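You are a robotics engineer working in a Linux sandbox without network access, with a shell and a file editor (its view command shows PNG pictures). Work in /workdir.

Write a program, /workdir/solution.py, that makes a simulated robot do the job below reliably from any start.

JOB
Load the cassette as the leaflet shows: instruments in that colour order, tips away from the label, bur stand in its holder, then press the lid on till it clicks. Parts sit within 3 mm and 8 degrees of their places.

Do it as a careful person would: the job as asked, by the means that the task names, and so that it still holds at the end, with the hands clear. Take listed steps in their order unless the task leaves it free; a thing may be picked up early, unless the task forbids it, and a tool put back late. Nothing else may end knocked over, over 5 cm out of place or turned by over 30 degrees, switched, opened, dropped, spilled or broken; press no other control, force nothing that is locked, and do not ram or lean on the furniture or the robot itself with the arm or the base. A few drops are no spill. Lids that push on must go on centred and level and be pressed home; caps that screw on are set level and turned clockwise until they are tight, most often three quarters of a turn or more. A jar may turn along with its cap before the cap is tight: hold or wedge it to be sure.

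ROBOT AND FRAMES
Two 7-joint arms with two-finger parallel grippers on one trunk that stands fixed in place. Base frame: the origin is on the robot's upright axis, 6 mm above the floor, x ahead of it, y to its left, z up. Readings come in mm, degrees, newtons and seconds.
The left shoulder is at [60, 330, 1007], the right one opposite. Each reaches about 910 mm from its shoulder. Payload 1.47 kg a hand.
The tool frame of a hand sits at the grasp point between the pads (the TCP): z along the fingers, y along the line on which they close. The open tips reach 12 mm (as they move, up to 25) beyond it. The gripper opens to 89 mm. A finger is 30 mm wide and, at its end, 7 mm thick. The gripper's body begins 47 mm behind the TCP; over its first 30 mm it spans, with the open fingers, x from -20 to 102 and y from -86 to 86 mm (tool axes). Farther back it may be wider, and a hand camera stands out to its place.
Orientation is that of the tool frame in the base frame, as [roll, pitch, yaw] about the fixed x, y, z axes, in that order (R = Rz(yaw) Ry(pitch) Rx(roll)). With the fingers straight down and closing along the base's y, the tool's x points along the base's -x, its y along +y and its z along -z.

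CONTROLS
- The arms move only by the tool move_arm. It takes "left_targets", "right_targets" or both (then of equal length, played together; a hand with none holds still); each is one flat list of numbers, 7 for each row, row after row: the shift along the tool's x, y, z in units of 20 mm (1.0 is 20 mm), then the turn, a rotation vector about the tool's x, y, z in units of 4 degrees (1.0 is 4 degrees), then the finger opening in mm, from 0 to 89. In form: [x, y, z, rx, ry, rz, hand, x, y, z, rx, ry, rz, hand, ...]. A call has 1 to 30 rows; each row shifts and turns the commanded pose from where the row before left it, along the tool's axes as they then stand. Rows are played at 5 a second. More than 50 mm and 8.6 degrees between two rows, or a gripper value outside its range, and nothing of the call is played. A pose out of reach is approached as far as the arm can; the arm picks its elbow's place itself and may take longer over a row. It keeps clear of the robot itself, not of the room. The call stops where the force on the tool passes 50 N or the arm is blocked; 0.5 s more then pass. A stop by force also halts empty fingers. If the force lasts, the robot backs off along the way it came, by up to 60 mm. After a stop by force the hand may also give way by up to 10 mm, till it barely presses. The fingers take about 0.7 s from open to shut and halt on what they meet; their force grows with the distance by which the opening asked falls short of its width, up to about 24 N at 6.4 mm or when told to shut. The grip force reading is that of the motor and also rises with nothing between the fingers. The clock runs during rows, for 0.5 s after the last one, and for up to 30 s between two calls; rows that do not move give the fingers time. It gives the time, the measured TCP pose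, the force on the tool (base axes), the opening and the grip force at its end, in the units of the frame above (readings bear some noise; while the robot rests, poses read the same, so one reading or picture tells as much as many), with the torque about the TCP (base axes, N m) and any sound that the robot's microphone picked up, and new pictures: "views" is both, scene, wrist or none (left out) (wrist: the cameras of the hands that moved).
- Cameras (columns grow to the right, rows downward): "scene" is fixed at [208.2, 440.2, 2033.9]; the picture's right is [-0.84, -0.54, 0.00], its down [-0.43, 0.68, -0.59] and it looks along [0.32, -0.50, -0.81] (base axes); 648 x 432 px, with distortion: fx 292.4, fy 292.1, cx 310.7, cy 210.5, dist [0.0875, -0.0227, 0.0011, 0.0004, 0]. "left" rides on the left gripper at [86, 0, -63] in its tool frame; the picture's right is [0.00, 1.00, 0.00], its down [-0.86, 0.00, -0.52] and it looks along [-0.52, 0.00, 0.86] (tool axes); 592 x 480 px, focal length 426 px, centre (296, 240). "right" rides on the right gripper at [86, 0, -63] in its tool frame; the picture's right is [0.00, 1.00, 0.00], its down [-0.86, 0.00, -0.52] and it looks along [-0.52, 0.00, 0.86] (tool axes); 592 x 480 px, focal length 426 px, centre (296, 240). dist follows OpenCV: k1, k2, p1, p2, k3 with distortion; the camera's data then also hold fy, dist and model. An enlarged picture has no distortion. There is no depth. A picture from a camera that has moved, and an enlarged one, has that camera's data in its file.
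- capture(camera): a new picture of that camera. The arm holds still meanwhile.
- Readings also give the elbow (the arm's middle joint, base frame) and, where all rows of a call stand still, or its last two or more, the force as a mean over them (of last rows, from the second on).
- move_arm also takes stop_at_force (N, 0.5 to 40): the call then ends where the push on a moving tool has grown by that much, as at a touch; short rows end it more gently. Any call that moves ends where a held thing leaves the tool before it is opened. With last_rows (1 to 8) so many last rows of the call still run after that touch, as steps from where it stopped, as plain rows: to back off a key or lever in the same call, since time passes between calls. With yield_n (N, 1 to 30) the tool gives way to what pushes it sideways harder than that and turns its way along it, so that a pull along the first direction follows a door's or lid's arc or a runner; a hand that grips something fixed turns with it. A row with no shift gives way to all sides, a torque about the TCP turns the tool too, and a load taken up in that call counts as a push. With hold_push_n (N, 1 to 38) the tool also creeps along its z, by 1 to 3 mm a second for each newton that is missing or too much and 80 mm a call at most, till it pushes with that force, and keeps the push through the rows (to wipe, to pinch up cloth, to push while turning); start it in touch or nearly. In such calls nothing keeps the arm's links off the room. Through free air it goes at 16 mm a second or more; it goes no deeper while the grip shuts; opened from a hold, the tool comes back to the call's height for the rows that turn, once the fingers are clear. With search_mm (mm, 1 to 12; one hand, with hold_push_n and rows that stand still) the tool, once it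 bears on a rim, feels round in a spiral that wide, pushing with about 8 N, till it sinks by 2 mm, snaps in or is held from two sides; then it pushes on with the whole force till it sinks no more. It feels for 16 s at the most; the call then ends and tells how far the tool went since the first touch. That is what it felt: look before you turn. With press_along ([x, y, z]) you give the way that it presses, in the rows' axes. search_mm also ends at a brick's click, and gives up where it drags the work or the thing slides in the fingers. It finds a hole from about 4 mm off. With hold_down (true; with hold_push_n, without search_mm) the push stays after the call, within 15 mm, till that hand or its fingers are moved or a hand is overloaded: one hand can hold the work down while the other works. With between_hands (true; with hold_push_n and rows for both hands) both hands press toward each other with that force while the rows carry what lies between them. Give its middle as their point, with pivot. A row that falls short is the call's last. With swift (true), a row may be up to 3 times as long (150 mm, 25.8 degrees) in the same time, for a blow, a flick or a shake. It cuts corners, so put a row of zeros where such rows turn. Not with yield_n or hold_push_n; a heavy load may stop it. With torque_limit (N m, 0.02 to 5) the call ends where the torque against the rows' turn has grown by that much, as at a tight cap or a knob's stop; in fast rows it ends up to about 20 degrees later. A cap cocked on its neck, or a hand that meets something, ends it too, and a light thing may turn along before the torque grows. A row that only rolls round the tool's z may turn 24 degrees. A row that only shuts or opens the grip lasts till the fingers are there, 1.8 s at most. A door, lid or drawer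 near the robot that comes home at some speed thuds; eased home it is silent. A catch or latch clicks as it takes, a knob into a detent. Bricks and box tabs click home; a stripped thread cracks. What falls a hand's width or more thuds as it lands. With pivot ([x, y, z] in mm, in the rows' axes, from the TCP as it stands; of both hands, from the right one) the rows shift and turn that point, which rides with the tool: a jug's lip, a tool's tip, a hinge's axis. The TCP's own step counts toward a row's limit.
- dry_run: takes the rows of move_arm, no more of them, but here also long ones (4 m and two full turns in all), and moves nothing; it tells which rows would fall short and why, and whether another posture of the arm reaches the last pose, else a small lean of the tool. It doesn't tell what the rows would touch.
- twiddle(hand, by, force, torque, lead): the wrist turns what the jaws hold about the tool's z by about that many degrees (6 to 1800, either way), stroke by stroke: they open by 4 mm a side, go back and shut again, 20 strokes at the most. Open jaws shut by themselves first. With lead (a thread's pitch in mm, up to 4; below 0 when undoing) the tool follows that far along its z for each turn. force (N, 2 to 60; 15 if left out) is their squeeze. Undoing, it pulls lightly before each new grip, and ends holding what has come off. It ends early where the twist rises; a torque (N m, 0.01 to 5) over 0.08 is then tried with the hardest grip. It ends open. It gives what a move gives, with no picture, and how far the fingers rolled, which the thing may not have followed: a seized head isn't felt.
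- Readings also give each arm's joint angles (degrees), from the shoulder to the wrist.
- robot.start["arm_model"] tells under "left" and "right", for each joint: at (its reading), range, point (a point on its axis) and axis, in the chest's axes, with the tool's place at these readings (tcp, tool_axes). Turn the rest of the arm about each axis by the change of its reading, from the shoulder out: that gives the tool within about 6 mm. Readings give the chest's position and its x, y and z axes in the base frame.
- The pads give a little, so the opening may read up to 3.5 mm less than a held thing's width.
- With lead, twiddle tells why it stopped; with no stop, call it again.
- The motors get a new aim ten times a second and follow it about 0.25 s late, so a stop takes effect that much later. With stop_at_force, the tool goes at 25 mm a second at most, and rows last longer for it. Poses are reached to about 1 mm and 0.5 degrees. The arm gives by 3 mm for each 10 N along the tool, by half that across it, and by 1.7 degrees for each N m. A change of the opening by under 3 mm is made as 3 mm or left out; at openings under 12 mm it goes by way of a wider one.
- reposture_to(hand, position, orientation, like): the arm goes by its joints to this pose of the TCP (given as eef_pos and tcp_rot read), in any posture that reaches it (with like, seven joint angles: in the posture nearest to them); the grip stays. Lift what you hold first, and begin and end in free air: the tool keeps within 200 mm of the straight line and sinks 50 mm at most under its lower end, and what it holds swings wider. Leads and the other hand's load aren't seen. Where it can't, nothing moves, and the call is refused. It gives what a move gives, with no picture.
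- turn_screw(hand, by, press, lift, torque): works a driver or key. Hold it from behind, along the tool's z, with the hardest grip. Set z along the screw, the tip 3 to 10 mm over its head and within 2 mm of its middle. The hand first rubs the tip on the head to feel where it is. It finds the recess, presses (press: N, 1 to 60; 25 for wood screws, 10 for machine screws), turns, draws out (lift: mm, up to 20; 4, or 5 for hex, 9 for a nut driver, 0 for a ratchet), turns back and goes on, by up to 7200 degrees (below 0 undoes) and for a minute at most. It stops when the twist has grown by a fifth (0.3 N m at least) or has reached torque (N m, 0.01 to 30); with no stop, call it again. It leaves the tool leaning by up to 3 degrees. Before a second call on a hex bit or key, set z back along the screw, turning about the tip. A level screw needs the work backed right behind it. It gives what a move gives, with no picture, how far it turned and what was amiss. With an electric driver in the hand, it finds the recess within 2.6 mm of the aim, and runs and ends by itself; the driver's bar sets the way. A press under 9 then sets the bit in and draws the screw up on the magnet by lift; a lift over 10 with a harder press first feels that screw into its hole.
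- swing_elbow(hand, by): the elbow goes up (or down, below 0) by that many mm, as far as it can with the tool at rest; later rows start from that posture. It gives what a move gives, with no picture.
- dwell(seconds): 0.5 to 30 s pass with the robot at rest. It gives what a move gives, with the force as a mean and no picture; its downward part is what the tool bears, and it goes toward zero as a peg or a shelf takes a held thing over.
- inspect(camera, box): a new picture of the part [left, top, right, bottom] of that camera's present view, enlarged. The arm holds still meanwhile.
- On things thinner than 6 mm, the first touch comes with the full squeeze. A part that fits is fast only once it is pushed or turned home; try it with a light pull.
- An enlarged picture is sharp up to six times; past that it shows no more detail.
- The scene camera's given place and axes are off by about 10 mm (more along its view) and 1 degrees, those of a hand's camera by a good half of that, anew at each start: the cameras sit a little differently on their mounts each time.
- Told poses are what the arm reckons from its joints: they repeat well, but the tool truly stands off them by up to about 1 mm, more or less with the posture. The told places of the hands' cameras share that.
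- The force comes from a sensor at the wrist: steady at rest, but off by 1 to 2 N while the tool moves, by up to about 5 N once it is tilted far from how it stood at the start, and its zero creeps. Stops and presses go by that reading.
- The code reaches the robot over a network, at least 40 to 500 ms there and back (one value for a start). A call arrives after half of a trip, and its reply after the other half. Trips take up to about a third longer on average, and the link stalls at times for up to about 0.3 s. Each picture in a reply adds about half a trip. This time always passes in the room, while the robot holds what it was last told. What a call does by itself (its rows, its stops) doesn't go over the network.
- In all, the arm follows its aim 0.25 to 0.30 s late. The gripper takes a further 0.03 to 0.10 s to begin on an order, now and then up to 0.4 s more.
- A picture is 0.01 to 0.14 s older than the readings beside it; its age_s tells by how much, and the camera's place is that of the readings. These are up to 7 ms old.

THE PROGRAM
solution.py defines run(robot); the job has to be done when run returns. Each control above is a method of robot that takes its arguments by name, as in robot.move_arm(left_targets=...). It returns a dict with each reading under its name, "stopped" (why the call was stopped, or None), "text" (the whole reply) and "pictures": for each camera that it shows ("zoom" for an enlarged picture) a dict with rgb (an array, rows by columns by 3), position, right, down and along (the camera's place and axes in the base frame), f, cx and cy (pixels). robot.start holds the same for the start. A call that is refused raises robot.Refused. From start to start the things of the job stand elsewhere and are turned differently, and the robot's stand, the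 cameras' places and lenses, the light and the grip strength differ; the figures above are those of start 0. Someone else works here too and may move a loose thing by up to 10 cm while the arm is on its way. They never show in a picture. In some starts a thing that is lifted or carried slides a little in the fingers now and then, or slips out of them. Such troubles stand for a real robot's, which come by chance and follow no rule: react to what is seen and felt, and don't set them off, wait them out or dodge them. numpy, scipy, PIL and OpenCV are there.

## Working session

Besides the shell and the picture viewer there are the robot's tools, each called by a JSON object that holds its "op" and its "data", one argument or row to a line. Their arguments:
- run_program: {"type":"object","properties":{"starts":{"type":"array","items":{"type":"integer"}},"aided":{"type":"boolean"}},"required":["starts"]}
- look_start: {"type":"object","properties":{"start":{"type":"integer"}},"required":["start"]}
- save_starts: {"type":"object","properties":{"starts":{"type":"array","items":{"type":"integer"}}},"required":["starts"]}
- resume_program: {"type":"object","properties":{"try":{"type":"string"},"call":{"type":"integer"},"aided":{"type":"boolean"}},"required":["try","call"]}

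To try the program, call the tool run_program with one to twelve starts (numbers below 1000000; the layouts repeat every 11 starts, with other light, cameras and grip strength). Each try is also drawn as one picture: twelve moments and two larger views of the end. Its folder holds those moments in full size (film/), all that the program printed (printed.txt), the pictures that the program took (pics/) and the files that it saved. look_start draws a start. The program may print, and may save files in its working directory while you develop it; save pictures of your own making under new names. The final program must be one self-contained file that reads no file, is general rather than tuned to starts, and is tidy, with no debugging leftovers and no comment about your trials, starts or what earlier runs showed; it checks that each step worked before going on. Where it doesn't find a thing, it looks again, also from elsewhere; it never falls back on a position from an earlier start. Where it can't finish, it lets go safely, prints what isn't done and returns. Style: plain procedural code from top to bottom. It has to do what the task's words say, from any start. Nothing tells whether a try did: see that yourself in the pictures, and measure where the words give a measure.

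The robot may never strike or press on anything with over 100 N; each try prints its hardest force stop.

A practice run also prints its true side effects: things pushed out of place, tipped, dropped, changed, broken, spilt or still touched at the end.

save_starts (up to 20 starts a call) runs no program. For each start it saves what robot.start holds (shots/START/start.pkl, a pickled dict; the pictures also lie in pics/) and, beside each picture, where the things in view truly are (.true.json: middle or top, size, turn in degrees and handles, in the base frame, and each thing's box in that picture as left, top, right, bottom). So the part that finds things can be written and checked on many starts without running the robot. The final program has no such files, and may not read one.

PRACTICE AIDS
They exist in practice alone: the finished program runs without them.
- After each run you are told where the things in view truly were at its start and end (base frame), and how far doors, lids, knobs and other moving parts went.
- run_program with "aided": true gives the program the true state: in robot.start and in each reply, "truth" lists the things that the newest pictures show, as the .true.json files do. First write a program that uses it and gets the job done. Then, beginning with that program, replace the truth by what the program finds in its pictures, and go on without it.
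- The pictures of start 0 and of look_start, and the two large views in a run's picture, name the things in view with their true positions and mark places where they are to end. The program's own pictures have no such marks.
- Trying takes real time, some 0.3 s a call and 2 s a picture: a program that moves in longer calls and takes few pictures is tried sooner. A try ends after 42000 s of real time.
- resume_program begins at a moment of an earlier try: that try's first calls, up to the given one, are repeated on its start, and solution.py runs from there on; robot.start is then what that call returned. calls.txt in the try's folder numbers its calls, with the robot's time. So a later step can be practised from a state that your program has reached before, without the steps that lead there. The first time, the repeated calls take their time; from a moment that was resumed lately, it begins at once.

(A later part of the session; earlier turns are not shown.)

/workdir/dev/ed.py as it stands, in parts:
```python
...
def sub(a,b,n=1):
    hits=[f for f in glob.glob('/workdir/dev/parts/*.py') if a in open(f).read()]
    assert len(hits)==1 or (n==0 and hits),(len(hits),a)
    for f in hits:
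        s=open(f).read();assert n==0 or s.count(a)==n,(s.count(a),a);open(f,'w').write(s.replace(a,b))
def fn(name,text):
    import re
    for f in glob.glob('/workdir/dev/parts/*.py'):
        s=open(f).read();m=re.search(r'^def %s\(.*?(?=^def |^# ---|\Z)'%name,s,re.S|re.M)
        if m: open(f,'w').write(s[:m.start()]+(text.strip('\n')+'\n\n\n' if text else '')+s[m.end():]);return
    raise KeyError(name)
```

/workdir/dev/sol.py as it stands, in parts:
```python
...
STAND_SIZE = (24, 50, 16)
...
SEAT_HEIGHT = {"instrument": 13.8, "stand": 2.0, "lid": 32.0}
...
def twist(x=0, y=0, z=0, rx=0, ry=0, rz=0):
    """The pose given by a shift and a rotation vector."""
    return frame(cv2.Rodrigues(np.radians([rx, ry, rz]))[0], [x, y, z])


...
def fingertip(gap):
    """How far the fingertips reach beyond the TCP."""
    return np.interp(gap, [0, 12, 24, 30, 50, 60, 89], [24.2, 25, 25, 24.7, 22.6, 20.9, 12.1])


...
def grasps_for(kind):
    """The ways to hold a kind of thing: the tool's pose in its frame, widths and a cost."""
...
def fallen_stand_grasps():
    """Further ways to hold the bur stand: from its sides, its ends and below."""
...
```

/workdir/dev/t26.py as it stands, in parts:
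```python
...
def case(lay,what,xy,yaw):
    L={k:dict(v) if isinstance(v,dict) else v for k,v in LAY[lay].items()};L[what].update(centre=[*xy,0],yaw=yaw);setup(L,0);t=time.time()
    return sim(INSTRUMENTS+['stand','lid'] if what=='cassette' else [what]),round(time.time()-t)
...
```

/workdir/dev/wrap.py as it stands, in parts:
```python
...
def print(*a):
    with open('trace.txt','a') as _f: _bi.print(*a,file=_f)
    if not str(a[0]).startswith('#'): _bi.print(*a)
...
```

```bash
cd /workdir/dev && cat parts/60_plan.py parts/70_handle.py
```

```text
# ---------------------------------------------------------------- choosing a grasp

def kind_of(name):
    return "instrument" if name in INSTRUMENTS else name


def title(name):
    return {"stand": "the bur stand", "lid": "the lid"}.get(name, f"the {name} instrument")


def seat(name):
    """Where a thing belongs, in the cassette's frame."""
    if name in INSTRUMENTS:
        return twist(SLOTS[state["order"].index(name)], z=SEAT_HEIGHT["instrument"])
    return twist(*(HOLDER if name == "stand" else WALL)[0], SEAT_HEIGHT[name])


def goal_of(name):
    return state["where"]["cassette"] @ seat(name)


def balls(pose, points, radius):
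    return np.c_[apply(pose, points), np.full(len(points), radius)]


def rim(middle, halves, heights):
    xs, ys = [np.linspace(-half, half, int(half / 2) + 2) for half in halves]
    return np.r_[grid(xs, ys[[0, -1]], heights), grid(xs[[0, -1]], ys, heights)] + [*middle, 0]


def body(name, pose):
    """A thing's shape as balls: rows of x, y, z and radius."""
    if name == "cassette":
        return np.r_[balls(pose, rim(*WALL[:2], [4, 12, 20, WALL[2] - 1]), 1),
                     balls(pose, rim(*HOLDER[:2], [HOLDER[2] - 2.3]), 2.3),
                     balls(pose, grid(range(-130, 80, 4), [-30, 30], [6, 13.5]), 3.3)]
    if name == "board":
        return np.r_[balls(pose, rim((24, 0), (155, 105), [8]), 2.5),
                     balls(pose, grid(range(-122, 123, 4), [-30, 30], [11, 18.5]), 3.3)]
    if name == "lid":
        return np.r_[balls(pose, grid(range(-132, 133, 12), range(-90, 91, 12), [-6]), 7),
                     balls(pose, grid(range(-24, 25, 6), [0], [11]), 7)]
    if name == "stand":
        return balls(pose, grid([-7, 0, 7], range(-20, 21, 5), [5, 12, 20]), 5)
    return np.r_[balls(pose, grid([0], range(-78, 40, 4), [0]), 6),
                 balls(pose, grid([0], range(46, 83, 4), [0]), 3)]


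def lowest_point(poses, gap):
    """The height of the lowest corner of the fingers at these tool poses."""
    corners = np.concatenate([grid([-half, half], [-gap / 2 - thick, gap / 2 + thick],
                                   [fingertip(gap) - back]) for back, thick, half in FINGER])
    return (poses[..., 2, :3] @ corners.T).min(-1) + poses[..., 2, 3]


def grasps_for(kind):
    """The ways to hold a kind of thing: the tool's pose in its frame, widths and a cost."""
    if kind == "instrument":
        sides = [0, *np.outer([5, 10, 15, 20, 25, 32], [1, -1]).ravel()]
        ways = itertools.product((90, 270), sides, (0, 6, -6, 12, -12, 18, -18, 25, 32, 40),
                                 (3, 5, 7, 9, 11), (0, -15, -30, -52, -68, 15, 28))
    elif kind == "stand":
        ways = itertools.product(np.add.outer([0, 90, 180, 270], [0, -12, 12]).ravel(), (0, 3, -3),
                                 range(-18, 55, 4), (7, 9, 12, 14), (0,))
    else:
        ways = itertools.product((0, 90, 180, 270), (0,), range(-18, 49, 3), (14,), (0,))
    grasps = []
    for heading, side, lean, bite, along in ways:
        width, top = {"instrument": (12, 0), "lid": (14, 18), "stand": (24, 16)}[kind]
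        cost = (side / 28) ** 2 + abs(along) / 20 + 2 * (along != 0)
        if kind == "stand":
            width = STAND_SIZE[1 - round(heading / 90) % 2]
            cost += 3 * (width > 30) + 8 * (heading % 90 != 0) + abs(side)
        elif kind == "lid" and heading % 180:
            width, cost = 62, cost + 2
        elif kind == "instrument":
            cost += 0.8 * (heading == 270)
        slope = np.sin(np.radians(lean))
        cost += 0.25 * max(0, (6.5 if kind == "instrument" else 8.5) - bite + 9 * abs(slope)) ** 2
        # The point of the fingertip that is set over the grip moves toward its lower corner.
        anchor = -15 * np.clip(lean / 40, -1, 1)
        height = 15 * abs(slope) + anchor * slope - bite
        pose = (twist(0, along, top, rz=heading) @ twist(rx=side) @ twist(z=height, ry=-lean)
                @ twist(rx=180) @ twist(-anchor, 0, -fingertip(width)))
        spare = 5.5 if kind == "instrument" else 8 if heading % 90 == 0 else 20
        grasps.append({"pose": pose, "width": width, "gap": width + spare, "cost": cost,
                       "exact": heading % 90 == 0})
    return grasps + (fallen_stand_grasps() if kind == "stand" else [])


def fallen_stand_grasps():
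    """Further ways to hold the bur stand: from its sides, its ends and below."""
    grasps = []
    for heading, lean, offset, depth in itertools.product(range(0, 360, 90), range(-174, 180, 6),
                                                          (-8, 0, 8), (-4, 0, 4)):
        width = STAND_SIZE[1 - heading // 90 % 2]
        pose = (tool_pose(centre_of("stand"), heading, lean)
                @ twist(offset, 0, depth - fingertip(width)))
        if not -18 <= lean <= 54:
            grasps.append({"pose": pose, "width": width, "gap": width + 8, "exact": False,
                           "cost": 4 + abs(offset) / 8 + (4 - depth) ** 2 / 16})
    return grasps


def reach_costs(hand, poses):
    """How awkward these tool poses are for an arm; infinite where they cannot be taken."""
    spare, turn = slack(hand, twist(z=15) @ poses), abs(wrist_angle(hand, poses))
    tilt = np.degrees(np.arccos(np.clip(-poses[:, 2, 2], -1, 1)))
    housing = poses[:, 2, :3] @ grid([-20, 102], [-86, 86], [-47]).T + poses[:, 2, 3:]
    possible = ((spare > 4) & (turn < WRIST_LIMIT) & (tilt < 56)
                & (housing.min(1) > table_height() + 37))
    costs = np.maximum(12 - spare, 0) / 8 + np.maximum(turn - 120, 0) / 15 + (tilt / 22.5) ** 2
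    return np.where(possible, costs, np.inf)


def clearance_cost(pose, gap, obstacles, floor):
    """Grows as the open fingers at a tool pose come close to other things."""
    x, y, z = apply(inv(pose), obstacles[:, :3]).T
    room = lowest_point(pose, gap) - floor + 1
    for back, thick, half in FINGER:
        outside = np.maximum([abs(x) - half, abs(y) - gap / 2 - thick, z - fingertip(gap) + back], 0)
        room = (norm(outside, axis=0) - obstacles[:, 3]).min(initial=room)
    return np.inf if room < 0 else 2 * max(0, 2.5 - room) ** 2


def surroundings(name, pose):
    """The balls of all else near a thing at a pose, and the height of the ground there."""
    others = dict(state["where"], board=state["board"])
    obstacles = np.concatenate([body(other, others[other]) for other in others if other != name])
    own = body(name, pose)
    floor = np.clip((own[:, 2] - own[:, 3]).min(), table_height(), table_height() + FLOOR_HEIGHT)
    return obstacles[norm(obstacles[:, :3] - apply(pose, centre_of(name)), axis=1) < 110], floor


def best_grasp(name, origin, target, exact, limit):
    """The cheapest (cost, hand, grasp) that works at both poses, or None."""
    grasps = [grasp for grasp in state["grasps"][kind_of(name)] if grasp["exact"] or not exact]
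    poses, costs = (np.array([grasp[key] for grasp in grasps]) for key in ("pose", "cost"))
    around = [(end, surroundings(name, end)) for end in (origin, target)]
    best = None
    for hand in SIDE:
        totals = costs + reach_costs(hand, origin @ poses) + reach_costs(hand, target @ poses)
        for failed_hand, failed in state["failed"]:
            difference = abs(origin @ poses - failed) * [60, 60, 60, 1]
            totals += 4 * (failed_hand == hand) * np.exp(-(difference.max((1, 2)) / 10) ** 2)
        for index in np.argsort(totals):
            if totals[index] >= limit:
                break
            grasp = grasps[index]
            cost = totals[index] + sum(clearance_cost(end @ grasp["pose"], grasp["gap"], *things)
                                       for end, things in around)
            if cost < limit:
                limit, best = cost, (cost, hand, grasp)
    return best


def in_the_way(name, pose):
    """The other loose things that take up the room of a part at this pose."""
    own, found = body(name, pose), []
    for other in set(INSTRUMENTS + ["stand"]) - {name} if name != "lid" else ():
        theirs = body(other, state["where"][other])
        gaps = norm(own[:, None, :2] - theirs[:, :2], axis=2) - own[:, 3:] - theirs[:, 3]
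        if gaps.min() < 1:
            found.append(other)
    return sorted(found)


def rests(name):
    """Free places where a thing can be put down to take it anew."""
    if name == "lid":  # crosswise on the cassette's walls
        places = [goal_of(name) @ twist(z=9, rz=turn) for turn in range(0, 360, 30) if turn % 180]
    elif name == "stand":
        places = [twist(z=4 - BOARD_SEAT_HEIGHT) @ notch @ twist(y=y, rz=turn)
                  for notch in list(state["notches"].values())[::2]
                  for y in (-67, 67) for turn in range(0, 360, 45)]
    else:
        slots = [] if in_the_way(name, goal_of(name)) else list(map(goal_of, INSTRUMENTS))
        places = [notch @ twist(rz=turn)
                  for notch in list(state["notches"].values()) + slots for turn in (0, 180)]
    return [place for place in places if not in_the_way(name, place)]


def tipped(pose, turn):
    """The bur stand on level ground, this many degrees nearer to upright than at a pose."""
    x, y, z = pose[2, :3]
    axis, angle = ("rx", bearing([z, y])) if abs(y) > 0.75 else ("ry", bearing([z, -x]))
    attitude = twist(**{axis: np.sign(angle) * max(abs(angle) - turn, 0)})
    return twist(z=-apply(attitude, np.r_[corners_of("stand"), BURS])[:, 2].min()) @ attitude


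def tipping_moves(pose, places):
    """Moves that set the fallen bur stand on an edge from which it tips toward upright."""
    return [(place @ tipped(pose, turn), penalty, None)
            for turn, penalty in ((64, 0), (56, 3), (47, 10)) for place in places]


def cheapest_move(name, origin, moves, limit):
    """The best (cost, hand, grasp, target) of moves given as (target, penalty, moves to follow)."""
    best = None
    for target, penalty, onward in moves:
        exact = over_cassette(target[:3, 3])
        first = limit > penalty and best_grasp(name, origin, target, exact, limit - penalty)
        if not first:
            continue
        second = cheapest_move(name, target, onward, limit - penalty - first[0]) if onward else [0]
        if second:
            limit = penalty + first[0] + second[0]
            best = (limit, *first[1:], target)
    return best


def plan(name):
    """The next move of a thing as (hand, grasp, target): to its seat, or to a rest on the way."""
    origin, goal = state["where"][name], goal_of(name)
    detour = 7 + 5 * state["rested"].count(name)
    if name == "stand" and origin[2, 2] < np.cos(np.radians(12)):
        moves = tipping_moves(origin, rests(name))
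        for rest in rests(name):
            on_the_spot = [rest @ twist(rz=turn) for turn in range(0, 360, 45)]
            moves.append((rest @ tipped(origin, 0), detour + 8, tipping_moves(origin, on_the_spot)))
    else:
        home = [(goal @ twist(rz=turn), 0, None) for turn in ([0] if name in INSTRUMENTS else [0, 180])]
        moves = [] if in_the_way(name, goal) else list(home)
        moves += [(rest, detour, home) for rest in rests(name)]
    best = cheapest_move(name, origin, moves, 70)
    return best and best[1:]


# ---------------------------------------------------------------- picking up and putting down

def holding(hand, grasp):
    return abs(reading(hand, "finger_gap") - grasp["width"]) < 4


def withdraw(hand):
    """Draw the fingers back along their length, then up."""
    back = state["aim"][hand] @ twist(z=-18)
    lift = max(10, table_height() + 60 - lowest_point(back, state["gap"][hand]))
    move(hand, (back, 5), (within_reach(hand, twist(z=lift) @ back), 20))


def raised(name, hand, pose, hold):
    """The tool pose that holds a thing above a pose, high enough to be carried."""
    own = body(name, pose)
    lowest = min((own[:, 2] - own[:, 3]).min(), lowest_point(pose @ hold, 12) + 3)
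    lift = max(table_height() + CARRY_HEIGHT - lowest, 20)
    return within_reach(hand, twist(z=lift) @ pose @ hold, 3)


def pick_up(name, hand, grasp):
    """Grip a thing and lift it. Returns the tool's pose in its frame, or None if it isn't held."""
    origin = state["where"][name]
    pose = origin @ grasp["pose"]
    above = within_reach(hand, twist(z=22) @ pose @ twist(z=-22), 2)
    arrived = travel(hand, above, grasp["gap"])
    if arrived:
        arrived = not (move(hand, (pose @ twist(z=-22), 5), (pose @ twist(z=-14), 4),
                            stop_at_force=4)["stopped"]
                       or move(hand, (pose, 2.5), stop_at_force=4)["stopped"]) and is_at(hand, pose)
    if arrived:
        set_gap(hand, 0, rows=4)
    if not (arrived and holding(hand, grasp)):
        state["failed"].append((hand, pose))
        set_gap(hand, grasp["gap"])
        withdraw(hand)
        return None
    # The pads centre the thing between them; any other error of the tool stays in the hold.
    error = inv(pose) @ tool(hand)
    hold = grasp["pose"] @ twist(error[0, 3], 0, error[2, 3], ry=turn_of(error)[1])
    move(hand, (twist(z=12) @ pose, 3), (raised(name, hand, origin, hold), 10))
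    return hold if holding(hand, grasp) else None


def lower(name, hand, target, hold):
    """Lower a held thing until it bears, feeling round for a tight seat. Tells whether it sits."""
    shifts, force, tolerance = [(0, 0)], 3, 9
    if name not in INSTRUMENTS and over_cassette(target[:3, 3]):
        shifts += [1.5 * direction(angle) for angle in (90, 270, 0, 180, 45, 135, 225, 315)]
        force, tolerance = 6, 2.5
    for shift in shifts:
        pose = target @ twist(*shift) @ hold
        if not move(hand, (twist(z=13 if name == "lid" else 9) @ pose, 4), stop_at_force=4)["stopped"]:
            move(hand, (twist(z=-force) @ pose, 0.9), stop_at_force=force)
        height = tool(hand)[2, 3] - pose[2, 3]
        if reading(hand, "finger_gap") < 6 or not -4.5 < height < 14:
            break
        if height < tolerance:
            return True
    return False


def let_go(name, hand, grasp, hold):
    state["where"][name] = tool(hand) @ inv(hold)
    set_gap(hand, grasp["width"] + (4.5 if name in INSTRUMENTS else 7), rows=4)
    withdraw(hand)


def follow_cassette(hand):
    """Find the cassette from higher up, with a thing in the hand. How far it has moved, or None."""
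    here, before = state["aim"][hand], middle_of("cassette")
    for distance in (300, 400):
        travel(hand, viewpoint(hand, here, before, distance), step=CARRY_STEP)
        picture = look(hand)
        if track_cassette(picture):
            return 0
        seen = detect_plate("cassette", picture, [before[2]])
        if seen:
            set_cassette(seen[0])
            return norm(middle_of("cassette") - before)
    return None


def deliver(name, hand, grasp, hold, target):
    """Carry the held thing to a target and lower it there. Tells whether it sits."""
    in_cassette, local = over_cassette(target[:3, 3]), inv(state["where"]["cassette"]) @ target
    moved = None
    for _ in range(4):
        arrived = travel(hand, raised(name, hand, target, hold), step=CARRY_STEP)
        if not (arrived and holding(hand, grasp)):
            break
        if name == "lid" or not in_cassette:
            return lower(name, hand, target, hold)
        if track_cassette(look(hand)) or moved == 0:
            return lower(name, hand, state["where"]["cassette"] @ local, hold)
        moved = follow_cassette(hand)
        target = state["where"]["cassette"] @ local
        if moved is None or slack(hand, target @ hold) < 1:
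            break
    return False


def draw_cassette_nearer():
    """Hook the near wall of a cassette that stands far out and pull. Tells whether it came."""
    cassette = state["where"]["cassette"]
    hand = nearer_hand(cassette[:3, 3])
    to_robot = -cassette[0, :2]
    distances = np.subtract(WALL[1], 12) / (abs(to_robot) + 1e-6)
    spot = [*distances.min() * to_robot, WALL[2] - 7 + fingertip(0)]
    pose = min((cassette @ tool_pose(spot, heading - 90 * distances.argmin()) for heading in (90, 270)),
               key=lambda one: abs(wrist_angle(hand, one)))
    if cassette[0, 3] < 700 or slack(hand, pose) < 4 or not travel(hand, twist(z=40) @ pose, 0):
        return False
    if not move(hand, (pose, 4), stop_at_force=4)["stopped"]:
        move(hand, (twist(-48) @ pose, 3), stop_at_force=15)
        move(hand, (twist(3) @ state["aim"][hand], 2))
    withdraw(hand)
    find_cassette()
    return middle_of("cassette")[0] < cassette[0, 3] - 10


def transfer(name, hand, grasp, target):
    """Move a thing to a target; if it finds no seat there, put it back. False if it was lost."""
    origin = state["where"][name]
    hold = pick_up(name, hand, grasp)
    if hold is None:
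        return False
    if deliver(name, hand, grasp, hold, target):
        let_go(name, hand, grasp, hold)
        return True
    if holding(hand, grasp):
        state["failed"].append((hand, origin @ grasp["pose"]))
        move(hand, (raised(name, hand, tool(hand) @ inv(hold), hold), 10))
        travel(hand, raised(name, hand, origin, hold), step=CARRY_STEP)
    if not holding(hand, grasp):
        state["where"][name] = tool(hand) @ inv(hold)
        withdraw(hand)
        return False
    move(hand, (twist(z=8) @ origin @ hold, 4), (twist(z=-3) @ origin @ hold, 1), stop_at_force=4)
    let_go(name, hand, grasp, hold)
    find_cassette()
    return True
```

```bash
cd /workdir/dev && cat parts/80_job.py
```

```text
# ---------------------------------------------------------------- the job

def misplacement(name):
    """How far a thing is from its seat, in mm; two degrees count as one mm.

    Its height counts for less, since that is seen least well and the seat decides it.
    """
    error = inv(goal_of(name)) @ state["where"][name]
    if name in INSTRUMENTS:
        angle, weights = np.degrees(np.arccos(np.clip(error[1, 1], -1, 1))), [0.7, 1, 0.35]
    else:
        angle = min(norm(turn_of(error @ twist(rz=turn))) for turn in (0, 180))
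        weights = [0.7, 1, 0.6]
    return max(norm(error[:3, 3] * weights), angle / 2)


def put_in_place(name, waiting=()):
    """Move a thing until it is seen to sit in its place."""
    looks = []
    for attempt in range(20):
        if looks and misplacement(name) < (3 if name == "lid" else min(1.5 + attempt / 12, 2.5)):
            state.update(failed=[], rested=[], decoys=[])
            return
        blockers = [other for other in in_the_way(name, goal_of(name)) if other not in waiting]
        if blockers and not over_cassette(middle_of(name), 15):
            put_in_place(blockers[0], (*waiting, name))
            looks = []
        step = plan(name)
        if step:
            hand, grasp, target = step
            pose = state["where"][name] @ grasp["pose"]
        elif looks and not draw_cassette_nearer():
            raise RuntimeError(f"{title(name)} cannot be gripped where it lies")
        else:
            hand = nearer_hand(middle_of(name))
            pose = tool_pose(middle_of(name), bearing(middle_of(name) - SHOULDER[hand]), 30)
        # A thing is gripped right after a look, if possible from where the hand will come down.
        if len(looks) > 2 or looks and looks[-1][0] == hand and is_near(looks[-1][1], pose):
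            looks = []
            if not transfer(name, hand, grasp, target):
                state["stand_upright"] &= name != "stand"
                find(name)
                if name != "lid" and over_cassette(middle_of(name), 80):
                    review_cassette(skip=name)
                continue
            if misplacement(name) > 10:
                state["rested"].append(name)
            pose = state["where"][name] @ grasp["pose"]
        if examine(name, hand, pose):
            looks.append((hand, pose))
            note_notch(name)
        else:
            looks = []
            state["stand_upright"] &= name != "stand" or not state["decoys"]
            state["decoys"].append(middle_of(name))
            find(name)
    raise RuntimeError(f"{title(name)} does not come to sit in its place")


def is_near(pose, other):
    difference = inv(pose) @ other
    return norm(difference[:3, 3]) < 75 and norm(turn_of(difference)) < 40


def note_notch(name):
    """Keep the place of an instrument that lies in the board's rack, as a rest for later."""
    if name in INSTRUMENTS and name not in state["notches"]:
        pose = state["where"][name]
        local = inv(state["board"]) @ pose
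        lined_up = abs(local[1, 1]) > 0.998 and abs(local[1, 3]) < 6 and abs(local[0, 3]) < 125
        if lined_up and abs(local[2, 3] - BOARD_SEAT_HEIGHT) < 3:
            state["notches"][name] = twist(*pose[:3, 3], rz=bearing(pose[:, 0]))


def review_cassette(skip=None):
    """Measure the cassette and the parts in it anew, from a view of the whole of it."""
    hand = nearer_hand(middle_of("cassette"))
    for _ in range(2):
        cassette = state["where"]["cassette"]
        views = [viewpoint(hand, cassette @ tool_pose([0, 0, 0], heading, 20), cassette[:3, 3], 280)
                 for heading in (90, 270)]
        travel(hand, min(views, key=lambda view: abs(wrist_angle(hand, view))), OPEN)
        picture = look(hand)
        if track_cassette(picture):
            break
        find_cassette()
    for name in INSTRUMENTS + ["stand"]:
        if name != skip and over_cassette(middle_of(name)):
            pose, share = fit_part(name, [picture], state["where"][name],
                                   np.array([5, 5, 0.02, 0.01, 0.01, 5]), (8, 6, 4))
            if is_convincing(name, share):
                state["where"][name] = pose
            else:
                find(name)


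def load_parts(names):
    """Put parts in their places, until a look at the whole cassette shows them all there."""
    for tolerance in (2.5, 2.3, 2.5, 2.7, 2.9):
        astray = [name for name in names if misplacement(name) > tolerance]
        if not astray:
            return
        for name in astray:
            put_in_place(name)
        review_cassette()
    raise RuntimeError("the parts do not stay in their places")


def press_lid():
    """Press on the lid's handle with shut fingers. Tells whether it was heard to click."""
    top = state["where"]["lid"] @ twist(z=18)
    hand = nearer_hand(top[:3, 3])
    outward = bearing(top[:3, 3] - SHOULDER[hand])
    for lean in range(0, 30, 2):
        pose = tool_pose(top[:3, 3], outward, lean) @ twist(15 * (lean > 0), 0, -fingertip(0))
        if slack(hand, pose) > 10:
            break
    travel(hand, within_reach(hand, twist(z=30) @ pose), 0)
    move(hand, (twist(z=5) @ pose, 5), (twist(z=-3) @ pose, 1), stop_at_force=4)
    if abs(tool(hand)[2, 3] - pose[2, 3]) < 4:
        for force in (14, 24, 32, 38, 38):
            # The arm bends sideways as it presses, so the tool gives way to that.
            eased = twist(*0.08 * reading(hand, "ft_force")[:2]) @ state["aim"][hand]
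            move(hand, *[(eased, 5)] * 10, hold_push_n=force, press_along=(-pose[2, :3]).tolist())
            if state["clicked"]:
                break
        else:
            move(hand, *[(twist(z=-2) @ state["aim"][hand], 0.5)] * 4)
    state["aim"][hand] = tool(hand)
    travel(hand, within_reach(hand, twist(z=50) @ pose))
    return state["clicked"]


def prepare_job():
    for hand in SIDE:
        unfold(hand)
    find_cassette()
    for hand in SIDE:
        calibrate(hand)
    state["order"] = read_leaflet()
    survey()


def do_job():
    prepare_job()
    load_parts(state["order"])
    state["to_do"].remove("loading the instruments")
    load_parts(state["order"] + ["stand"])
    state["to_do"].remove("loading the bur stand")
    for _ in range(3):
        state["clicked"] = False
        put_in_place("lid")
        if press_lid():
            return
    raise RuntimeError("the lid does not click")


def clear_hand(hand):
    """Set down whatever the hand still holds, and take the hand out of the way."""
    width = float(reading(hand, "finger_gap"))
    if state["gap"][hand] == 0 and width > 5:
        drop = lowest_point(tool(hand), width) - table_height()
        move(hand, (twist(z=-drop) @ state["aim"][hand], 2), stop_at_force=4)
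        set_gap(hand, min(width + 10, OPEN))
        withdraw(hand)
    park(hand)


def run(robot):
    state.clear()
    state.update(robot=robot, reading=dict(robot.start), where={}, notches={}, failed=[], rested=[],
                 to_do=["loading the instruments", "loading the bur stand", "closing the lid"],
                 decoys=[], stand_upright=True, clicked=False, gap={hand: OPEN for hand in SIDE},
                 mount={hand: np.eye(4) for hand in SIDE},
                 grasps={kind: grasps_for(kind) for kind in SEAT_HEIGHT})
    state["aim"] = {hand: tool(hand) for hand in SIDE}
    try:
        do_job()
        print("The cassette is loaded and its lid has clicked home.")
    except (RuntimeError, robot.Refused) as trouble:
        print(f"Stopped: {trouble}. Not done: {', '.join(state['to_do'])}.")
    for hand in SIDE:
        try:
            clear_hand(hand)
        except (RuntimeError, robot.Refused) as trouble:
            print(f"The {hand} hand is not clear: {trouble}.")
```

```bash
cd /workdir/dev && cat parts/50_looking.py; cat build.py hook1.py chaos.py ch1.py; cat t25.py t26.py
```

```text
# ---------------------------------------------------------------- going to look

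def table_height():
    return state["where"]["cassette"][2, 3] - FLOOR_HEIGHT


def nearer_hand(point):
    return "left" if point[1] > 0 else "right"


def middle_of(name):
    return apply(state["where"][name], centre_of(name))


def over_cassette(point, margin=0):
    local = apply(inv(state["where"]["cassette"]), point)
    return bool((abs(local[:2]) < np.add(WALL[1], margin)).all())


def overview(hand, spot, height=1170, lean=31):
    """A picture from above a spot; with the usual lean the camera looks straight down."""
    eye = np.array([max(spot[0], 640), spot[1], height])
    pose = tool_pose(eye, bearing(eye - SHOULDER[hand]), lean) @ twist(*-CAMERA_AT)
    travel(hand, within_reach(hand, pose), OPEN)
    return look(hand)


def viewpoint(hand, orientation, target, distance):
    """The tool pose, clear of all on the table, that has a target in the middle of the view.

    Where the arm is too short for this orientation, the tool leans outward.
    """
    x, y = unit(target[:2] - SHOULDER[hand][:2])
    for lean in range(0, 17, 4):
        leaning = twist(rx=lean * y, ry=-lean * x) @ orientation
        pose = frame(leaning[:3, :3], target) @ twist(*-(CAMERA_AT + distance * CAMERA_ALONG))
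        pose[2, 3] += max(0, table_height() + 62 - lowest_point(pose, OPEN))
        if slack(hand, pose) > 0:
            break
    return within_reach(hand, pose)


def stereo(hand, pose):
    """A picture from beside a tool pose and one from the pose itself."""
    aside = [twist(*side * 60 * unit(pose[:2, 1])) @ pose for side in (-1, 1)]
    pictures = []
    for stop in (max(aside, key=lambda other: min(slack(hand, other), 120)), pose):
        travel(hand, within_reach(hand, stop), OPEN)
        pictures.append(look(hand))
    return pictures


def search_spots(name):
    """Where to look for a thing: where it was last, then all over the table."""
    spots = [(730, 0), (730, -280), (730, 280), (640, -130), (640, 150), (830, -150),
             (760, -500), (760, 500), (830, 150)]
    if name not in state["where"]:
        return spots
    last = middle_of(name)[:2]
    return [last] + sorted(spots, key=lambda spot: norm(spot - last))


def set_cassette(pose):
    """Note the cassette's pose. What lies in it goes along."""
    pose = twist(*pose[:3, 3], rz=bearing(pose[:, 0]))
    where = state["where"]
    if "cassette" in where:
        change = pose @ inv(where["cassette"])
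        for name in [name for name in where if over_cassette(middle_of(name))]:
            where[name] = change @ where[name]
    where["cassette"] = pose


def find_cassette():
    for spot in search_spots("cassette"):
        picture = overview(nearer_hand(spot), spot)
        seen = detect_plate("cassette", picture, np.arange(700, 810, 12))
        if seen:
            return set_cassette(seen[0])
    raise RuntimeError("the cassette is not to be seen")


def track_cassette(picture):
    """Refresh the cassette's pose from a close picture. False if it is no longer there."""
    before = state["where"]["cassette"]
    pose, holes, _ = fit_plate("cassette", picture, before, np.array([3, 3, 0.3, 0.02, 0.02, 1]))
    if len(holes) < 8 or norm(apply(pose, holes) - apply(before, holes), axis=1).mean() > 2.5:
        return False
    places = hole_places(12)
    if (~has_hole("cassette", places[measure_holes(picture, pose, places, 2)[0]])).sum() > 3:
        return False
    set_cassette(pose)
    return True


def sight(name, picture):
    """The score and rough pose of the best match for a thing in a picture."""
    if name == "lid":
        seen = detect_plate("lid", picture, table_height() + np.arange(14, 55, 10))
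        return (1, seen[0]) if seen else (0, None)
    return detect_part(name, picture, table_height() + (12 if name == "stand" else 19))


def find(name):
    """Look for a thing from above, from more and more places until it is seen well enough."""
    best = (0.12, None)
    for count, spot in enumerate(search_spots(name)):
        best = max(best, sight(name, overview(nearer_hand(spot), spot)), key=lambda one: one[0])
        if best[0] > 0.55 - 0.05 * count:
            break
    if best[1] is None:
        raise RuntimeError(f"{title(name)} is not to be seen")
    state["where"][name] = best[1]


def views_all_round(hand, target):
    """Pictures of a point from four sides, as far as the arm gets there."""
    outward = bearing(target - SHOULDER[hand])
    poses = np.array([viewpoint(hand, tool_pose(target, outward + heading, lean, side), target, 190)
                      for heading, lean, side in grid(range(-100, 101, 20), range(-6, 55, 12),
                                                      (-25, 0, 25))])
    rays = unit(target - poses[:, :3] @ np.r_[CAMERA_AT, 1])
    off_centre = norm(rays - poses[:, :3, :3] @ CAMERA_ALONG, axis=1)
    costs = reach_costs(hand, twist(z=-15) @ poses) / 50 + 5 * off_centre ** 2
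    pictures = []
    for side in (90, 180, 270, 0):
        wanted = unit(np.r_[direction(outward + side), -1.2])
        travel(hand, poses[np.argmin(costs + norm(rays - wanted, axis=1))], OPEN)
        pictures.append(look(hand))
    return pictures


def examine_fallen_stand(hand):
    """Measure the bur stand however it lies. False if it is not where it was thought to be."""
    pictures = views_all_round(hand, middle_of("stand"))
    steps = np.arange(-40, 41, 2)
    points = middle_of("stand") + 10 * UP + grid(steps, steps, steps)
    votes = sum(sample(colour_map(picture, "stand"), project(picture, np.eye(4), points), 0)
                for picture in pictures)
    middle = points[ndimage.gaussian_filter(votes.reshape([len(steps)] * 3) ** 3, 4.5).argmax()]
    level = twist(*middle, rz=bearing(state["where"]["stand"][:, 1]) - 90)
    guesses = [level @ twist(rx=pitch) @ twist(ry=roll) @ twist(*-centre_of("stand"))
               for pitch in range(-60, 91, 30) for roll in range(0, 180, 45)]
    pose, share = max((fit_part("stand", pictures, guess, np.full(6, 20), combine=np.mean)
                       for guess in guesses), key=lambda fit: fit[1])
    if share < 0.4:
        return False
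    pose = burs_up(pictures, pose)
    state["stand_upright"] = pose[2, 2] > np.cos(np.radians(4))
    if state["stand_upright"]:
        pose = twist(*pose[:3, 3], rz=bearing(pose[:, 0]))
    state["where"]["stand"] = pose
    return True


def examine(name, hand, orientation):
    """Measure a thing's pose from close by. False if it is not near where it was thought to be."""
    if name == "lid":
        travel(hand, viewpoint(hand, orientation, middle_of(name), 275), OPEN)
        picture = look(hand)
        yaws = bearing(state["where"][name][:, 0]) + np.arange(-6, 7, 3)
        seen = detect_plate(name, picture, middle_of(name)[2] + np.array([-5, 0, 5]), yaws)
        if seen:
            state["where"][name] = seen[0]
        return bool(seen)
    if name == "stand" and not state["stand_upright"]:
        return examine_fallen_stand(hand)
    pictures = stereo(hand, viewpoint(hand, orientation, middle_of(name), 175))
    if over_cassette(middle_of(name), -10) and not track_cassette(pictures[1]):
        find_cassette()
        return False
    spread = np.array([20, 20, 20, 0.02, 0.02, 20] if name == "stand" else [20, 20, 20, 20, 0.01, 20])
    guesses = [state["where"][name], detect_part(name, pictures[1], middle_of(name)[2])[1]]
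    pose, _ = max((fit_part(name, pictures, guess @ twist(y=along), spread)
                   for guess in guesses if guess is not None for along in (0, -18, 18)),
                  key=lambda fit: fit[1])
    pose, share = fit_part(name, pictures, tip_first(name, pictures, pose), spread, (6, 4))
    if not is_convincing(name, share):
        return False
    state["where"][name] = pose if name == "stand" else unrolled(pose)
    return True


def unrolled(pose):
    """An instrument's pose with its x axis level."""
    across = unit(np.cross(pose[:3, 1], UP))
    return frame(np.c_[across, pose[:3, 1], np.cross(across, pose[:3, 1])], pose[:3, 3])


def fit_mount(hand, views, felt=None):
    """Solve for how the camera sits on the hand, and for the cassette's pose."""
    def residuals(values):
        state["mount"][hand] = twist(*values[:6])
        pose = twist(*values[6:9], rz=values[9])
        misses = [(project(picture, pose, holes) - pixels).ravel() for picture, holes, pixels in views]
        height = [] if felt is None else [300 * (values[8] - felt)]
        return np.concatenate(misses + [values[:6] / 10, height])

    known = state["where"]["cassette"]
    result = least_squares(residuals, np.r_[np.zeros(6), known[:3, 3], bearing(known[:, 0])])
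    error = np.sqrt(np.mean(residuals(result.x) ** 2))
    if error < 1.5:
        set_cassette(twist(*result.x[6:9], rz=result.x[9]))
    else:
        state["mount"][hand] = np.eye(4)
    return error < 1.5


def feel_floor(hand):
    """The height at which the shut fingertips touch the cassette's floor, or None."""
    cassette = state["where"]["cassette"]
    poses = [cassette @ tool_pose([x, y, fingertip(0)], heading)
             for x in (-105, 105) for y in (-62, 62) for heading in (0, 180)]
    pose = max(poses, key=lambda one: min(slack(hand, one), 60) - abs(wrist_angle(hand, one)) / 10)
    if slack(hand, pose) < 8 or not travel(hand, within_reach(hand, twist(z=50) @ pose), 0):
        return None
    if not track_cassette(look(hand)):
        return None
    stopped_early = move(hand, (twist(z=6) @ pose, 5), stop_at_force=4)["stopped"]
    touched = not stopped_early and move(hand, (twist(z=-6) @ pose, 0.7), stop_at_force=3)["stopped"]
    height = tool(hand)[2, 3] - fingertip(0)
    move(hand, (twist(z=60) @ pose, 20))
    return height if touched else None


def calibrate(hand):
    """Find how a hand's camera sits, from views all round the cassette and a touch on its floor."""
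    for _ in range(3):
        cassette, views = state["where"]["cassette"], []
        outward = bearing(cassette[:3, 3] - SHOULDER[hand])
        for heading, lean in ((125, 3), (60, 26), (0, 10), (-60, 26), (-125, 3)):
            orientation = tool_pose([0, 0, 0], outward + SIDE[hand] * heading, lean)
            travel(hand, viewpoint(hand, orientation, cassette[:3, 3], 250), OPEN)
            picture = look(hand)
            seen = detect_plate("cassette", picture, cassette[2, 3] + np.arange(-30, 31, 6),
                                bearing(cassette[:, 0]) + np.arange(-3, 4, 3))
            if seen:
                views.append((picture, *seen[1:]))
        if len(views) >= 4 and fit_mount(hand, views) and fit_mount(hand, views, feel_floor(hand)):
            return
        find_cassette()
    raise RuntimeError(f"the {hand} camera cannot be calibrated")


def survey():
    """Find the instruments, the bur stand, the lid and the board that the instruments lie on."""
    pictures = {hand: overview(hand, (730, 270 * side)) for hand, side in SIDE.items()}
    for name in INSTRUMENTS + ["stand", "lid"]:
        score, pose = sight(name, pictures["left" if name == "lid" else "right"])
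        if score > 0.25:
            state["where"][name] = pose
        if score < 0.6:
            find(name)
    poses = np.array([state["where"][name] for name in INSTRUMENTS])
    along = np.median(poses[:, :2, 0] * np.sign(poses[:, :1, 0]), axis=0)
    middle = np.median(poses[:, :2, 3], axis=0)
    state["board"] = twist(*middle, table_height(), rz=bearing(along))


import sys,glob,os
D=os.path.dirname(os.path.abspath(__file__))
src=''.join(open(f).read() for f in sorted(glob.glob(D+'/parts/*.py'))).rstrip()+'\n'
open(D+'/sol.py','w').write(src)
if 'lib' in sys.argv: sys.exit()
if 'final' not in sys.argv:
    for f in sys.argv[1:]: src+='\n\n'+open(f).read()
    src+='\nTRACE=%r\n'%open(D+'/trace.txt').read().split()+open(D+'/wrap.py').read()
open(D+'/../solution.py','w').write(src)
_survey=survey
def survey():
    _survey()
    import inspect
    src=inspect.getsource(draw_cassette_nearer) if False else None
    for _ in range(2): print('DRAW',draw_cassette_nearer(),middle_of('cassette'))
_plan=plan;_once=[]
def plan(name):
    if name=='lid' and not over_cassette(middle_of('lid')):
        home=[(goal_of(name)@twist(rz=t),0,None) for t in(0,180)]
        return cheapest_move(name,state['where'][name],[(r,7,home) for r in rests(name)[:1]],70)[1:]
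    return _plan(name)
_rng=np.random.default_rng();_carry=carry;_call=call;_SLIP=[None];_N={}
def carry(name,hand,grasp,hold,target):
    if _N.get(name,0)<CHAOS.get(kind_of(name),0) and norm(target[:2,3]-state['where'][name][:2,3])>CHAOS.get('far',40):
        _N[name]=_N.get(name,0)+1
        n=len(waypoints(hand,state['aim'][hand],raised(name,hand,target,hold),CARRY_STEP));_SLIP[0]=[int(_rng.uniform(.1,1)*n),grasp['width'],hand]
    try: return _carry(name,hand,grasp,hold,target)
    finally: _SLIP[0]=None
def call(control,**k):
    s=_SLIP[0]
    if s and control=='move_arm' and s[2]+'_targets' in k:
        key=s[2]+'_targets';rows=np.reshape(k[key],(-1,7))
        if s[0]<len(rows):
            rows=np.r_[rows,np.zeros((3,7))][:min(s[0]+3,30)];rows[s[0]:,6]=s[1]+10;_SLIP[0]=None
            _call(control,**{key:rows.ravel().tolist()});print('#%d CHAOS'%len(_LOG))
            return dict(_call(control,**{key:[0,0,0,0,0,0,s[1]+10]*2+[0,0,-.5,0,0,0,s[1]+10]*2+[0]*7*4}),stopped='chaos')
        s[0]-=len(rows)
    return _call(control,**k)
CHAOS={'instrument':2,'stand':3,'lid':2}
from tl import *
LAY=pickle.load(open('/tmp/lay.pkl','rb'))
state['grasps']={k:grasps_for(k) for k in SEAT_HEIGHT};state['order']='blue yellow green orange red purple pink black'.split()
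def box(t,m=0): return ((t['centre'][0],t['centre'][1]),(t['size'][0]+m,t['size'][1]+m),t['yaw'])
def setup(L,dz):
    tz=L['cassette']['centre'][2]-16.5;tz=742+dz
    P=lambda n,z:twist(*L[n]['centre'][:2],tz+z,rz=L[n]['yaw'])
    W={n:P(n,19.5) for n in INSTRUMENTS}
    onb=cv2.rotatedRectangleIntersection(box(L['stand']),box(L['board']))[0]
    W.update(cassette=P('cassette',5),stand=P('stand',4 if onb else 0),lid=P('lid',16))
    state.update(where=W,notches={n:W[n] for n in INSTRUMENTS},failed=[],rested=[])
    poses = np.array([W[name] for name in INSTRUMENTS]);along = np.median(poses[:, :2, 0] * np.sign(poses[:, :1, 0]), axis=0)
    state["board"] = twist(*np.median(poses[:, :2, 3], axis=0), table_height(), rz=bearing(along))
def sim(names):
    out=''
    for n in state['order']+['stand','lid']:
        if n not in names: state['where'][n]=goal_of(n);continue
        state['rested']=[]
        for k in range(5):
            s=plan(n)
            if not s: return out+' FAIL '+n
            state['where'][n]=s[2]
            if misplacement(n)<1: break
            state['rested'].append(n)
        else: return out+' LOOP '+n
        out+=str(k+1)
    return out
def moved(rng,lay,what):
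    for _ in range(200):
        L={k:dict(v) if isinstance(v,dict) else v for k,v in LAY[lay].items()};t=L[what];d=rng.uniform(50,100)*direction(rng.uniform(0,360))
        t['centre']=[t['centre'][0]+d[0],t['centre'][1]+d[1],t['centre'][2]];t['yaw']+=rng.uniform(-1,1)*(10 if what!='stand' else 30)
        oth={'cassette':['board','tray','leaflet'],'stand':['cassette','leaflet','board'],'lid':['cassette','leaflet']}[what]
        if not any(cv2.rotatedRectangleIntersection(box(t,6),box(L[o]))[0] for o in oth) and cv2.boxPoints(box(t))[:,0].min()>480: return L
if __name__=='__main__':
  what=sys.argv[1];rng=np.random.default_rng(int(sys.argv[2]))
  for i in range(int(sys.argv[3])):
    L=moved(rng,i%11,what)
    if not L: continue
    setup(L,rng.uniform(-10,10));t=time.time()
    r=sim(INSTRUMENTS+['stand','lid'] if what=='cassette' else [what])
    print(i%11,np.round(L[what]['centre'][:2]),round(L[what]['yaw']),r,'%.0fs'%(time.time()-t),flush=True)
from t25 import *
def case(lay,what,xy,yaw):
    L={k:dict(v) if isinstance(v,dict) else v for k,v in LAY[lay].items()};L[what].update(centre=[*xy,0],yaw=yaw);setup(L,0);t=time.time()
    return sim(INSTRUMENTS+['stand','lid'] if what=='cassette' else [what]),round(time.time()-t)
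if __name__=='__main__':
  for c in[(3,'lid',(774,189),-5),(3,'lid',(804,201),-15),(8,'lid',(850,301),-11),(4,'cassette',(782,-141),-98),(10,'cassette',(765,-71),175),(10,'cassette',(771,-113),171),(6,'cassette',(756,11),166),(6,'cassette',(780,11),175),(7,'cassette',(828,-64),-78),(0,'cassette',(760,94),8)]: print(c,case(*c),flush=True)
  for yaw in range(0,91,15):
    print(yaw,[(d,case(7,'stand',(60+np.sqrt(d*d-252**2),-330),yaw)[0][:2]) for d in(880,890,900,910,920,930)])
```

```bash
cd /workdir/dev && cat tr.sh; ls /workdir; ls -d /workdir/*/018* ; wc -l /workdir/*/018_start7/trace.txt; tail -n 60 /workdir/*/018_start7/trace.txt | cut -c1-220
```

```text
#!/bin/bash
# tr.sh run from to
grep -v "track_cassette  -> True\|transfer.*True\|deliver.*True" /workdir/runs/$1/trace.txt | awk -v a=${2:-0} -v b=${3:-99999} '{n=substr($1,2)+0} (n>=a&&n<=b)||substr($1,1,1)!="#"' | sed 's/, gap.*cost/ cost/; s/, exact:True//; s/ \[0\..s\]//; s/move_arm STOP stopped in//; s/HEARD None//; s/the force on the tool.*HEARD/F HEARD/; s/: the force on the tool.*/ F/; s/misplacement/mis/'| cut -c1-150
dev
pics
runs
shots
solution.py
start0
/workdir/runs/018_start22
/workdir/runs/018_start7
244 /workdir/runs/018_start7/trace.txt
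#267 transfer black right -> True  [0.1s]
#267 misplacement black -> 2.13  [0.0s]
#271  track_cassette  -> True  [0.0s]
#271 examine black right -> True <670.2 -133.4 766.6 0.0 0.2 -75.5> [1.0s]
#271 misplacement black -> 7.51  [0.0s]
#271 plan black -> (right, {pose:<5.2 -0.0 19.3 180.0 -15.0 -90.0>, width:12, gap:17.50, cost:0.85, exact:True}, <663.1 -136.0 767.1 0.0 0.0 -75.4>)  [0.4s]
#276  pick_up black right -> <5.4 0.2 20.3 -179.8 -15.0 -90.0>  [0.0s]
#278   track_cassette  -> True  [0.0s]
#280 t=507 move_arm STOP stopped in row 13 (right hand): the force on the tool change HEARD None
#280   lower black right -> True  [0.0s]
#280  deliver black right -> True  [0.1s]
#282 transfer black right -> True  [0.1s]
#282 misplacement black -> 0.60  [0.0s]
#286  track_cassette  -> True  [0.0s]
#286 examine black right -> True <662.1 -135.9 770.8 0.0 3.1 -75.0> [1.0s]
#286 misplacement black -> 1.56  [0.0s]
#288  track_cassette  -> True  [0.0s]
#288 review_cassette  -> None  [0.2s]
#288 misplacement blue -> 0.61  [0.0s]
#288 misplacement yellow -> 0.63  [0.0s]
#288 misplacement green -> 1.63  [0.0s]
#288 misplacement orange -> 0.63  [0.0s]
#288 misplacement red -> 0.60  [0.0s]
#288 misplacement purple -> 1.61  [0.0s]
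#288 misplacement pink -> 0.54  [0.0s]
#288 misplacement black -> 1.69  [0.0s]
#288 misplacement blue -> 0.61  [0.0s]
#288 misplacement yellow -> 0.63  [0.0s]
#288 misplacement green -> 1.63  [0.0s]
#288 misplacement orange -> 0.63  [0.0s]
#288 misplacement red -> 0.60  [0.0s]
#288 misplacement purple -> 1.61  [0.0s]
#288 misplacement pink -> 0.54  [0.0s]
#288 misplacement black -> 1.69  [0.0s]
#288 misplacement stand -> 256.89  [0.0s]
#288 plan stand -> (right, {pose:<-9.5 0.0 27.4 -126.0 0.0 180.0>, width:50, gap:58, cost:3.79, exact:True}, <724.9 -283.3 751.6 0.0 0.0 85.8>)  [0.6s]
#292 examine stand right -> True <912.6 -379.5 748.3 -0.0 -0.0 33.5> [1.0s]
#292 misplacement stand -> 256.01  [0.0s]
#292 plan stand -> (right, {pose:<-9.5 0.0 27.4 -126.0 0.0 180.0>, width:50, gap:58, cost:3.79, exact:True}, <724.9 -283.3 751.6 0.0 0.0 85.8>)  [0.7s]
#298  pick_up stand right -> None  [0.0s]
#298 transfer stand right -> False  [0.0s]
#300 sight stand -> (0.93, <932.8 -470.9 751.7 -0.0 -0.0 33.3>)  [0.4s]
#300 plan stand -> None  [0.5s]
#308   burs_up  -> <931.3 -470.5 749.2 -0.1 1.0 33.2>  [0.0s]
#308  examine_fallen_stand right -> True  [5.4s]
#308 examine stand right -> True <931.3 -470.5 749.2 0.0 0.0 33.2> [5.4s]
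#308 misplacement stand -> 302.95  [0.0s]
#308 plan stand -> None  [0.6s]
#316 find_cassette  -> None  [2.4s]
#321  pick_up stand right -> None  [0.0s]
#321 transfer stand right -> False  [0.0s]
#323 sight stand -> (0.98, <931.1 -470.7 752.0 0.0 0.0 33.2>)  [0.4s]
#323 plan stand -> None  [0.5s]
#331   burs_up  -> <930.9 -471.0 748.7 3.2 0.8 33.1>  [0.0s]
#331  examine_fallen_stand right -> True  [4.6s]
#331 examine stand right -> True <930.9 -471.0 748.7 0.0 0.0 33.2> [4.6s]
#331 misplacement stand -> 325.61  [0.0s]
#331 plan stand -> None  [0.5s]
Stopped: the bur stand cannot be gripped where it lies. Not done: loading the bur stand, closing the lid.
END t 621.6 calls 333 cpu 58
```

```bash
cd /workdir/dev && cat ed.py && cp -r parts /tmp/parts_bak && cat > /tmp/e1.py <<'EOF'
from ed import *
fn('grasps_for','''def pinch(place, side, lean, bite, width, spare, cost, exact=True):
    """A grasp from above a place on a thing, with the place's x as the tool's heading."""
    slope = np.sin(np.radians(lean))
    # The point of the fingertip that is set over the place moves toward its lower corner.
    anchor = -15 * np.clip(lean / 40, -1, 1)
    height = 15 * abs(slope) + anchor * slope - bite
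    pose = (place @ twist(rx=side) @ twist(z=height, ry=-lean) @ twist(rx=180)
            @ twist(-anchor, 0, -fingertip(width)))
    shallow = max(0, min(width - 5.5, 8.5) - bite + 9 * abs(slope))
    return {"pose": pose, "width": width, "gap": width + spare, "exact": exact,
            "cost": cost + (side / 28) ** 2 + shallow ** 2 / 4}


def instrument_grasps():
    """The ways to hold an instrument: the tool's pose in its frame, widths and a cost."""
    sides = [0, *np.outer([5, 10, 15, 20, 25, 32], [1, -1]).ravel()]
    ways = itertools.product((90, 270), sides, (0, 6, -6, 12, -12, 18, -18, 25, 32, 40),
                             (3, 5, 7, 9, 11), (0, -15, -30, -52, -68, 15, 28))
    return [pinch(twist(y=along, rz=heading), side, lean, bite, 12, 5.5,
                  abs(along) / 20 + 2 * (along != 0) + 0.8 * (heading == 270))
            for heading, side, lean, bite, along in ways]


def lid_grasps():
    """The ways to hold the lid: by the sides or by the ends of its handle."""
    return [pinch(twist(z=18, rz=heading + turn), 0, lean, 14, width, 8, cost)
            for heading, width, cost in ((0, 14, 0), (90, 62, 2))
            for turn in (0, 180) for lean in range(-18, 49, 3)]


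def stand_grasps():
    """The ways to hold the bur stand. Skewed and off-centre ones let the arm reach farther."""
    # Heading, width between the pads, offset toward the near side, cost.
    holds = [(90, 24, 0, 0), (90, 24, 9, 3), (90, 24, 18, 7), (0, 50, 0, 3), (0, 50, 6, 6)]
    for skew in (-1, 1):
        holds += [(90 + 12 * skew, 24, 0, 8), (90 + 12 * skew, 24, 15, 14), (12 * skew, 50, 0, 11),
                  (26 * skew, 55, 0, 14), (26 * skew, 55, 4, 18)]
    ways = itertools.product(holds, (0, 180), (0, 3, -3), range(-18, 55, 4), (7, 9, 12, 14))
    return [pinch(twist(z=STAND_SIZE[2], rz=heading + turn) @ twist(-offset), side, lean, bite, width,
                  20 if heading % 90 else 8, cost + abs(side), heading % 90 == 0)
            for (heading, width, offset, cost), turn, side, lean, bite in ways
            if lean > 40 or not offset]
''')
sub('''                 grasps={kind: grasps_for(kind) for kind in SEAT_HEIGHT})''','''                 grasps={"instrument": instrument_grasps(), "lid": lid_grasps(),
                         "stand": stand_grasps() + fallen_stand_grasps()})''')
EOF
PYTHONPATH=. python3 /tmp/e1.py && python3 build.py lib && sed -i "s/state\['grasps'\]={k:grasps_for(k) for k in SEAT_HEIGHT}/state['grasps']={'instrument':instrument_grasps(),'lid':lid_grasps(),'stand':stand_grasps()+fallen_stand_grasps()}/" t25.py && ls /tmp/lay.pkl && cat > t27.py <<'EOF'
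from t26 import *
print(case(7,'stand',(931,-471),33))
for yaw in range(0,91,10):
    print(yaw,[(d,case(7,'stand',(60+np.sqrt(d*d-252**2),-330),yaw)[0][:2]) for d in(900,910,915,920,925,930,935,940)],flush=True)
EOF
python3 t27.py
```

```text
import glob
def sub(a,b,n=1):
    hits=[f for f in glob.glob('/workdir/dev/parts/*.py') if a in open(f).read()]
    assert len(hits)==1 or (n==0 and hits),(len(hits),a)
    for f in hits:
        s=open(f).read();assert n==0 or s.count(a)==n,(s.count(a),a);open(f,'w').write(s.replace(a,b))
def fn(name,text):
    import re
    for f in glob.glob('/workdir/dev/parts/*.py'):
        s=open(f).read();m=re.search(r'^def %s\(.*?(?=^def |^# ---|\Z)'%name,s,re.S|re.M)
        if m: open(f,'w').write(s[:m.start()]+(text.strip('\n')+'\n\n\n' if text else '')+s[m.end():]);return
    raise KeyError(name)
/tmp/lay.pkl
('2', 1)
0 [(900, '2'), (910, '2'), (915, '2'), (920, '2'), (925, '2'), (930, ' F'), (935, ' F'), (940, ' F')]
10 [(900, '2'), (910, '2'), (915, '2'), (920, '2'), (925, '2'), (930, ' F'), (935, ' F'), (940, ' F')]
20 [(900, '2'), (910, '2'), (915, '2'), (920, '2'), (925, ' F'), (930, ' F'), (935, ' F'), (940, ' F')]
30 [(900, '2'), (910, '2'), (915, '2'), (920, '2'), (925, ' F'), (930, ' F'), (935, ' F'), (940, ' F')]
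40 [(900, '2'), (910, '2'), (915, '2'), (920, '2'), (925, ' F'), (930, ' F'), (935, ' F'), (940, ' F')]
50 [(900, '2'), (910, '2'), (915, '2'), (920, '2'), (925, ' F'), (930, ' F'), (935, ' F'), (940, ' F')]
60 [(900, '2'), (910, '2'), (915, '2'), (920, '2'), (925, '2'), (930, '2'), (935, ' F'), (940, ' F')]
70 [(900, '2'), (910, '2'), (915, '2'), (920, '2'), (925, '2'), (930, '2'), (935, '2'), (940, ' F')]
80 [(900, '2'), (910, '2'), (915, '2'), (920, '2'), (925, '2'), (930, '2'), (935, '2'), (940, ' F')]
90 [(900, '2'), (910, '2'), (915, '2'), (920, '2'), (925, '2'), (930, '2'), (935, '2'), (940, ' F')]
```

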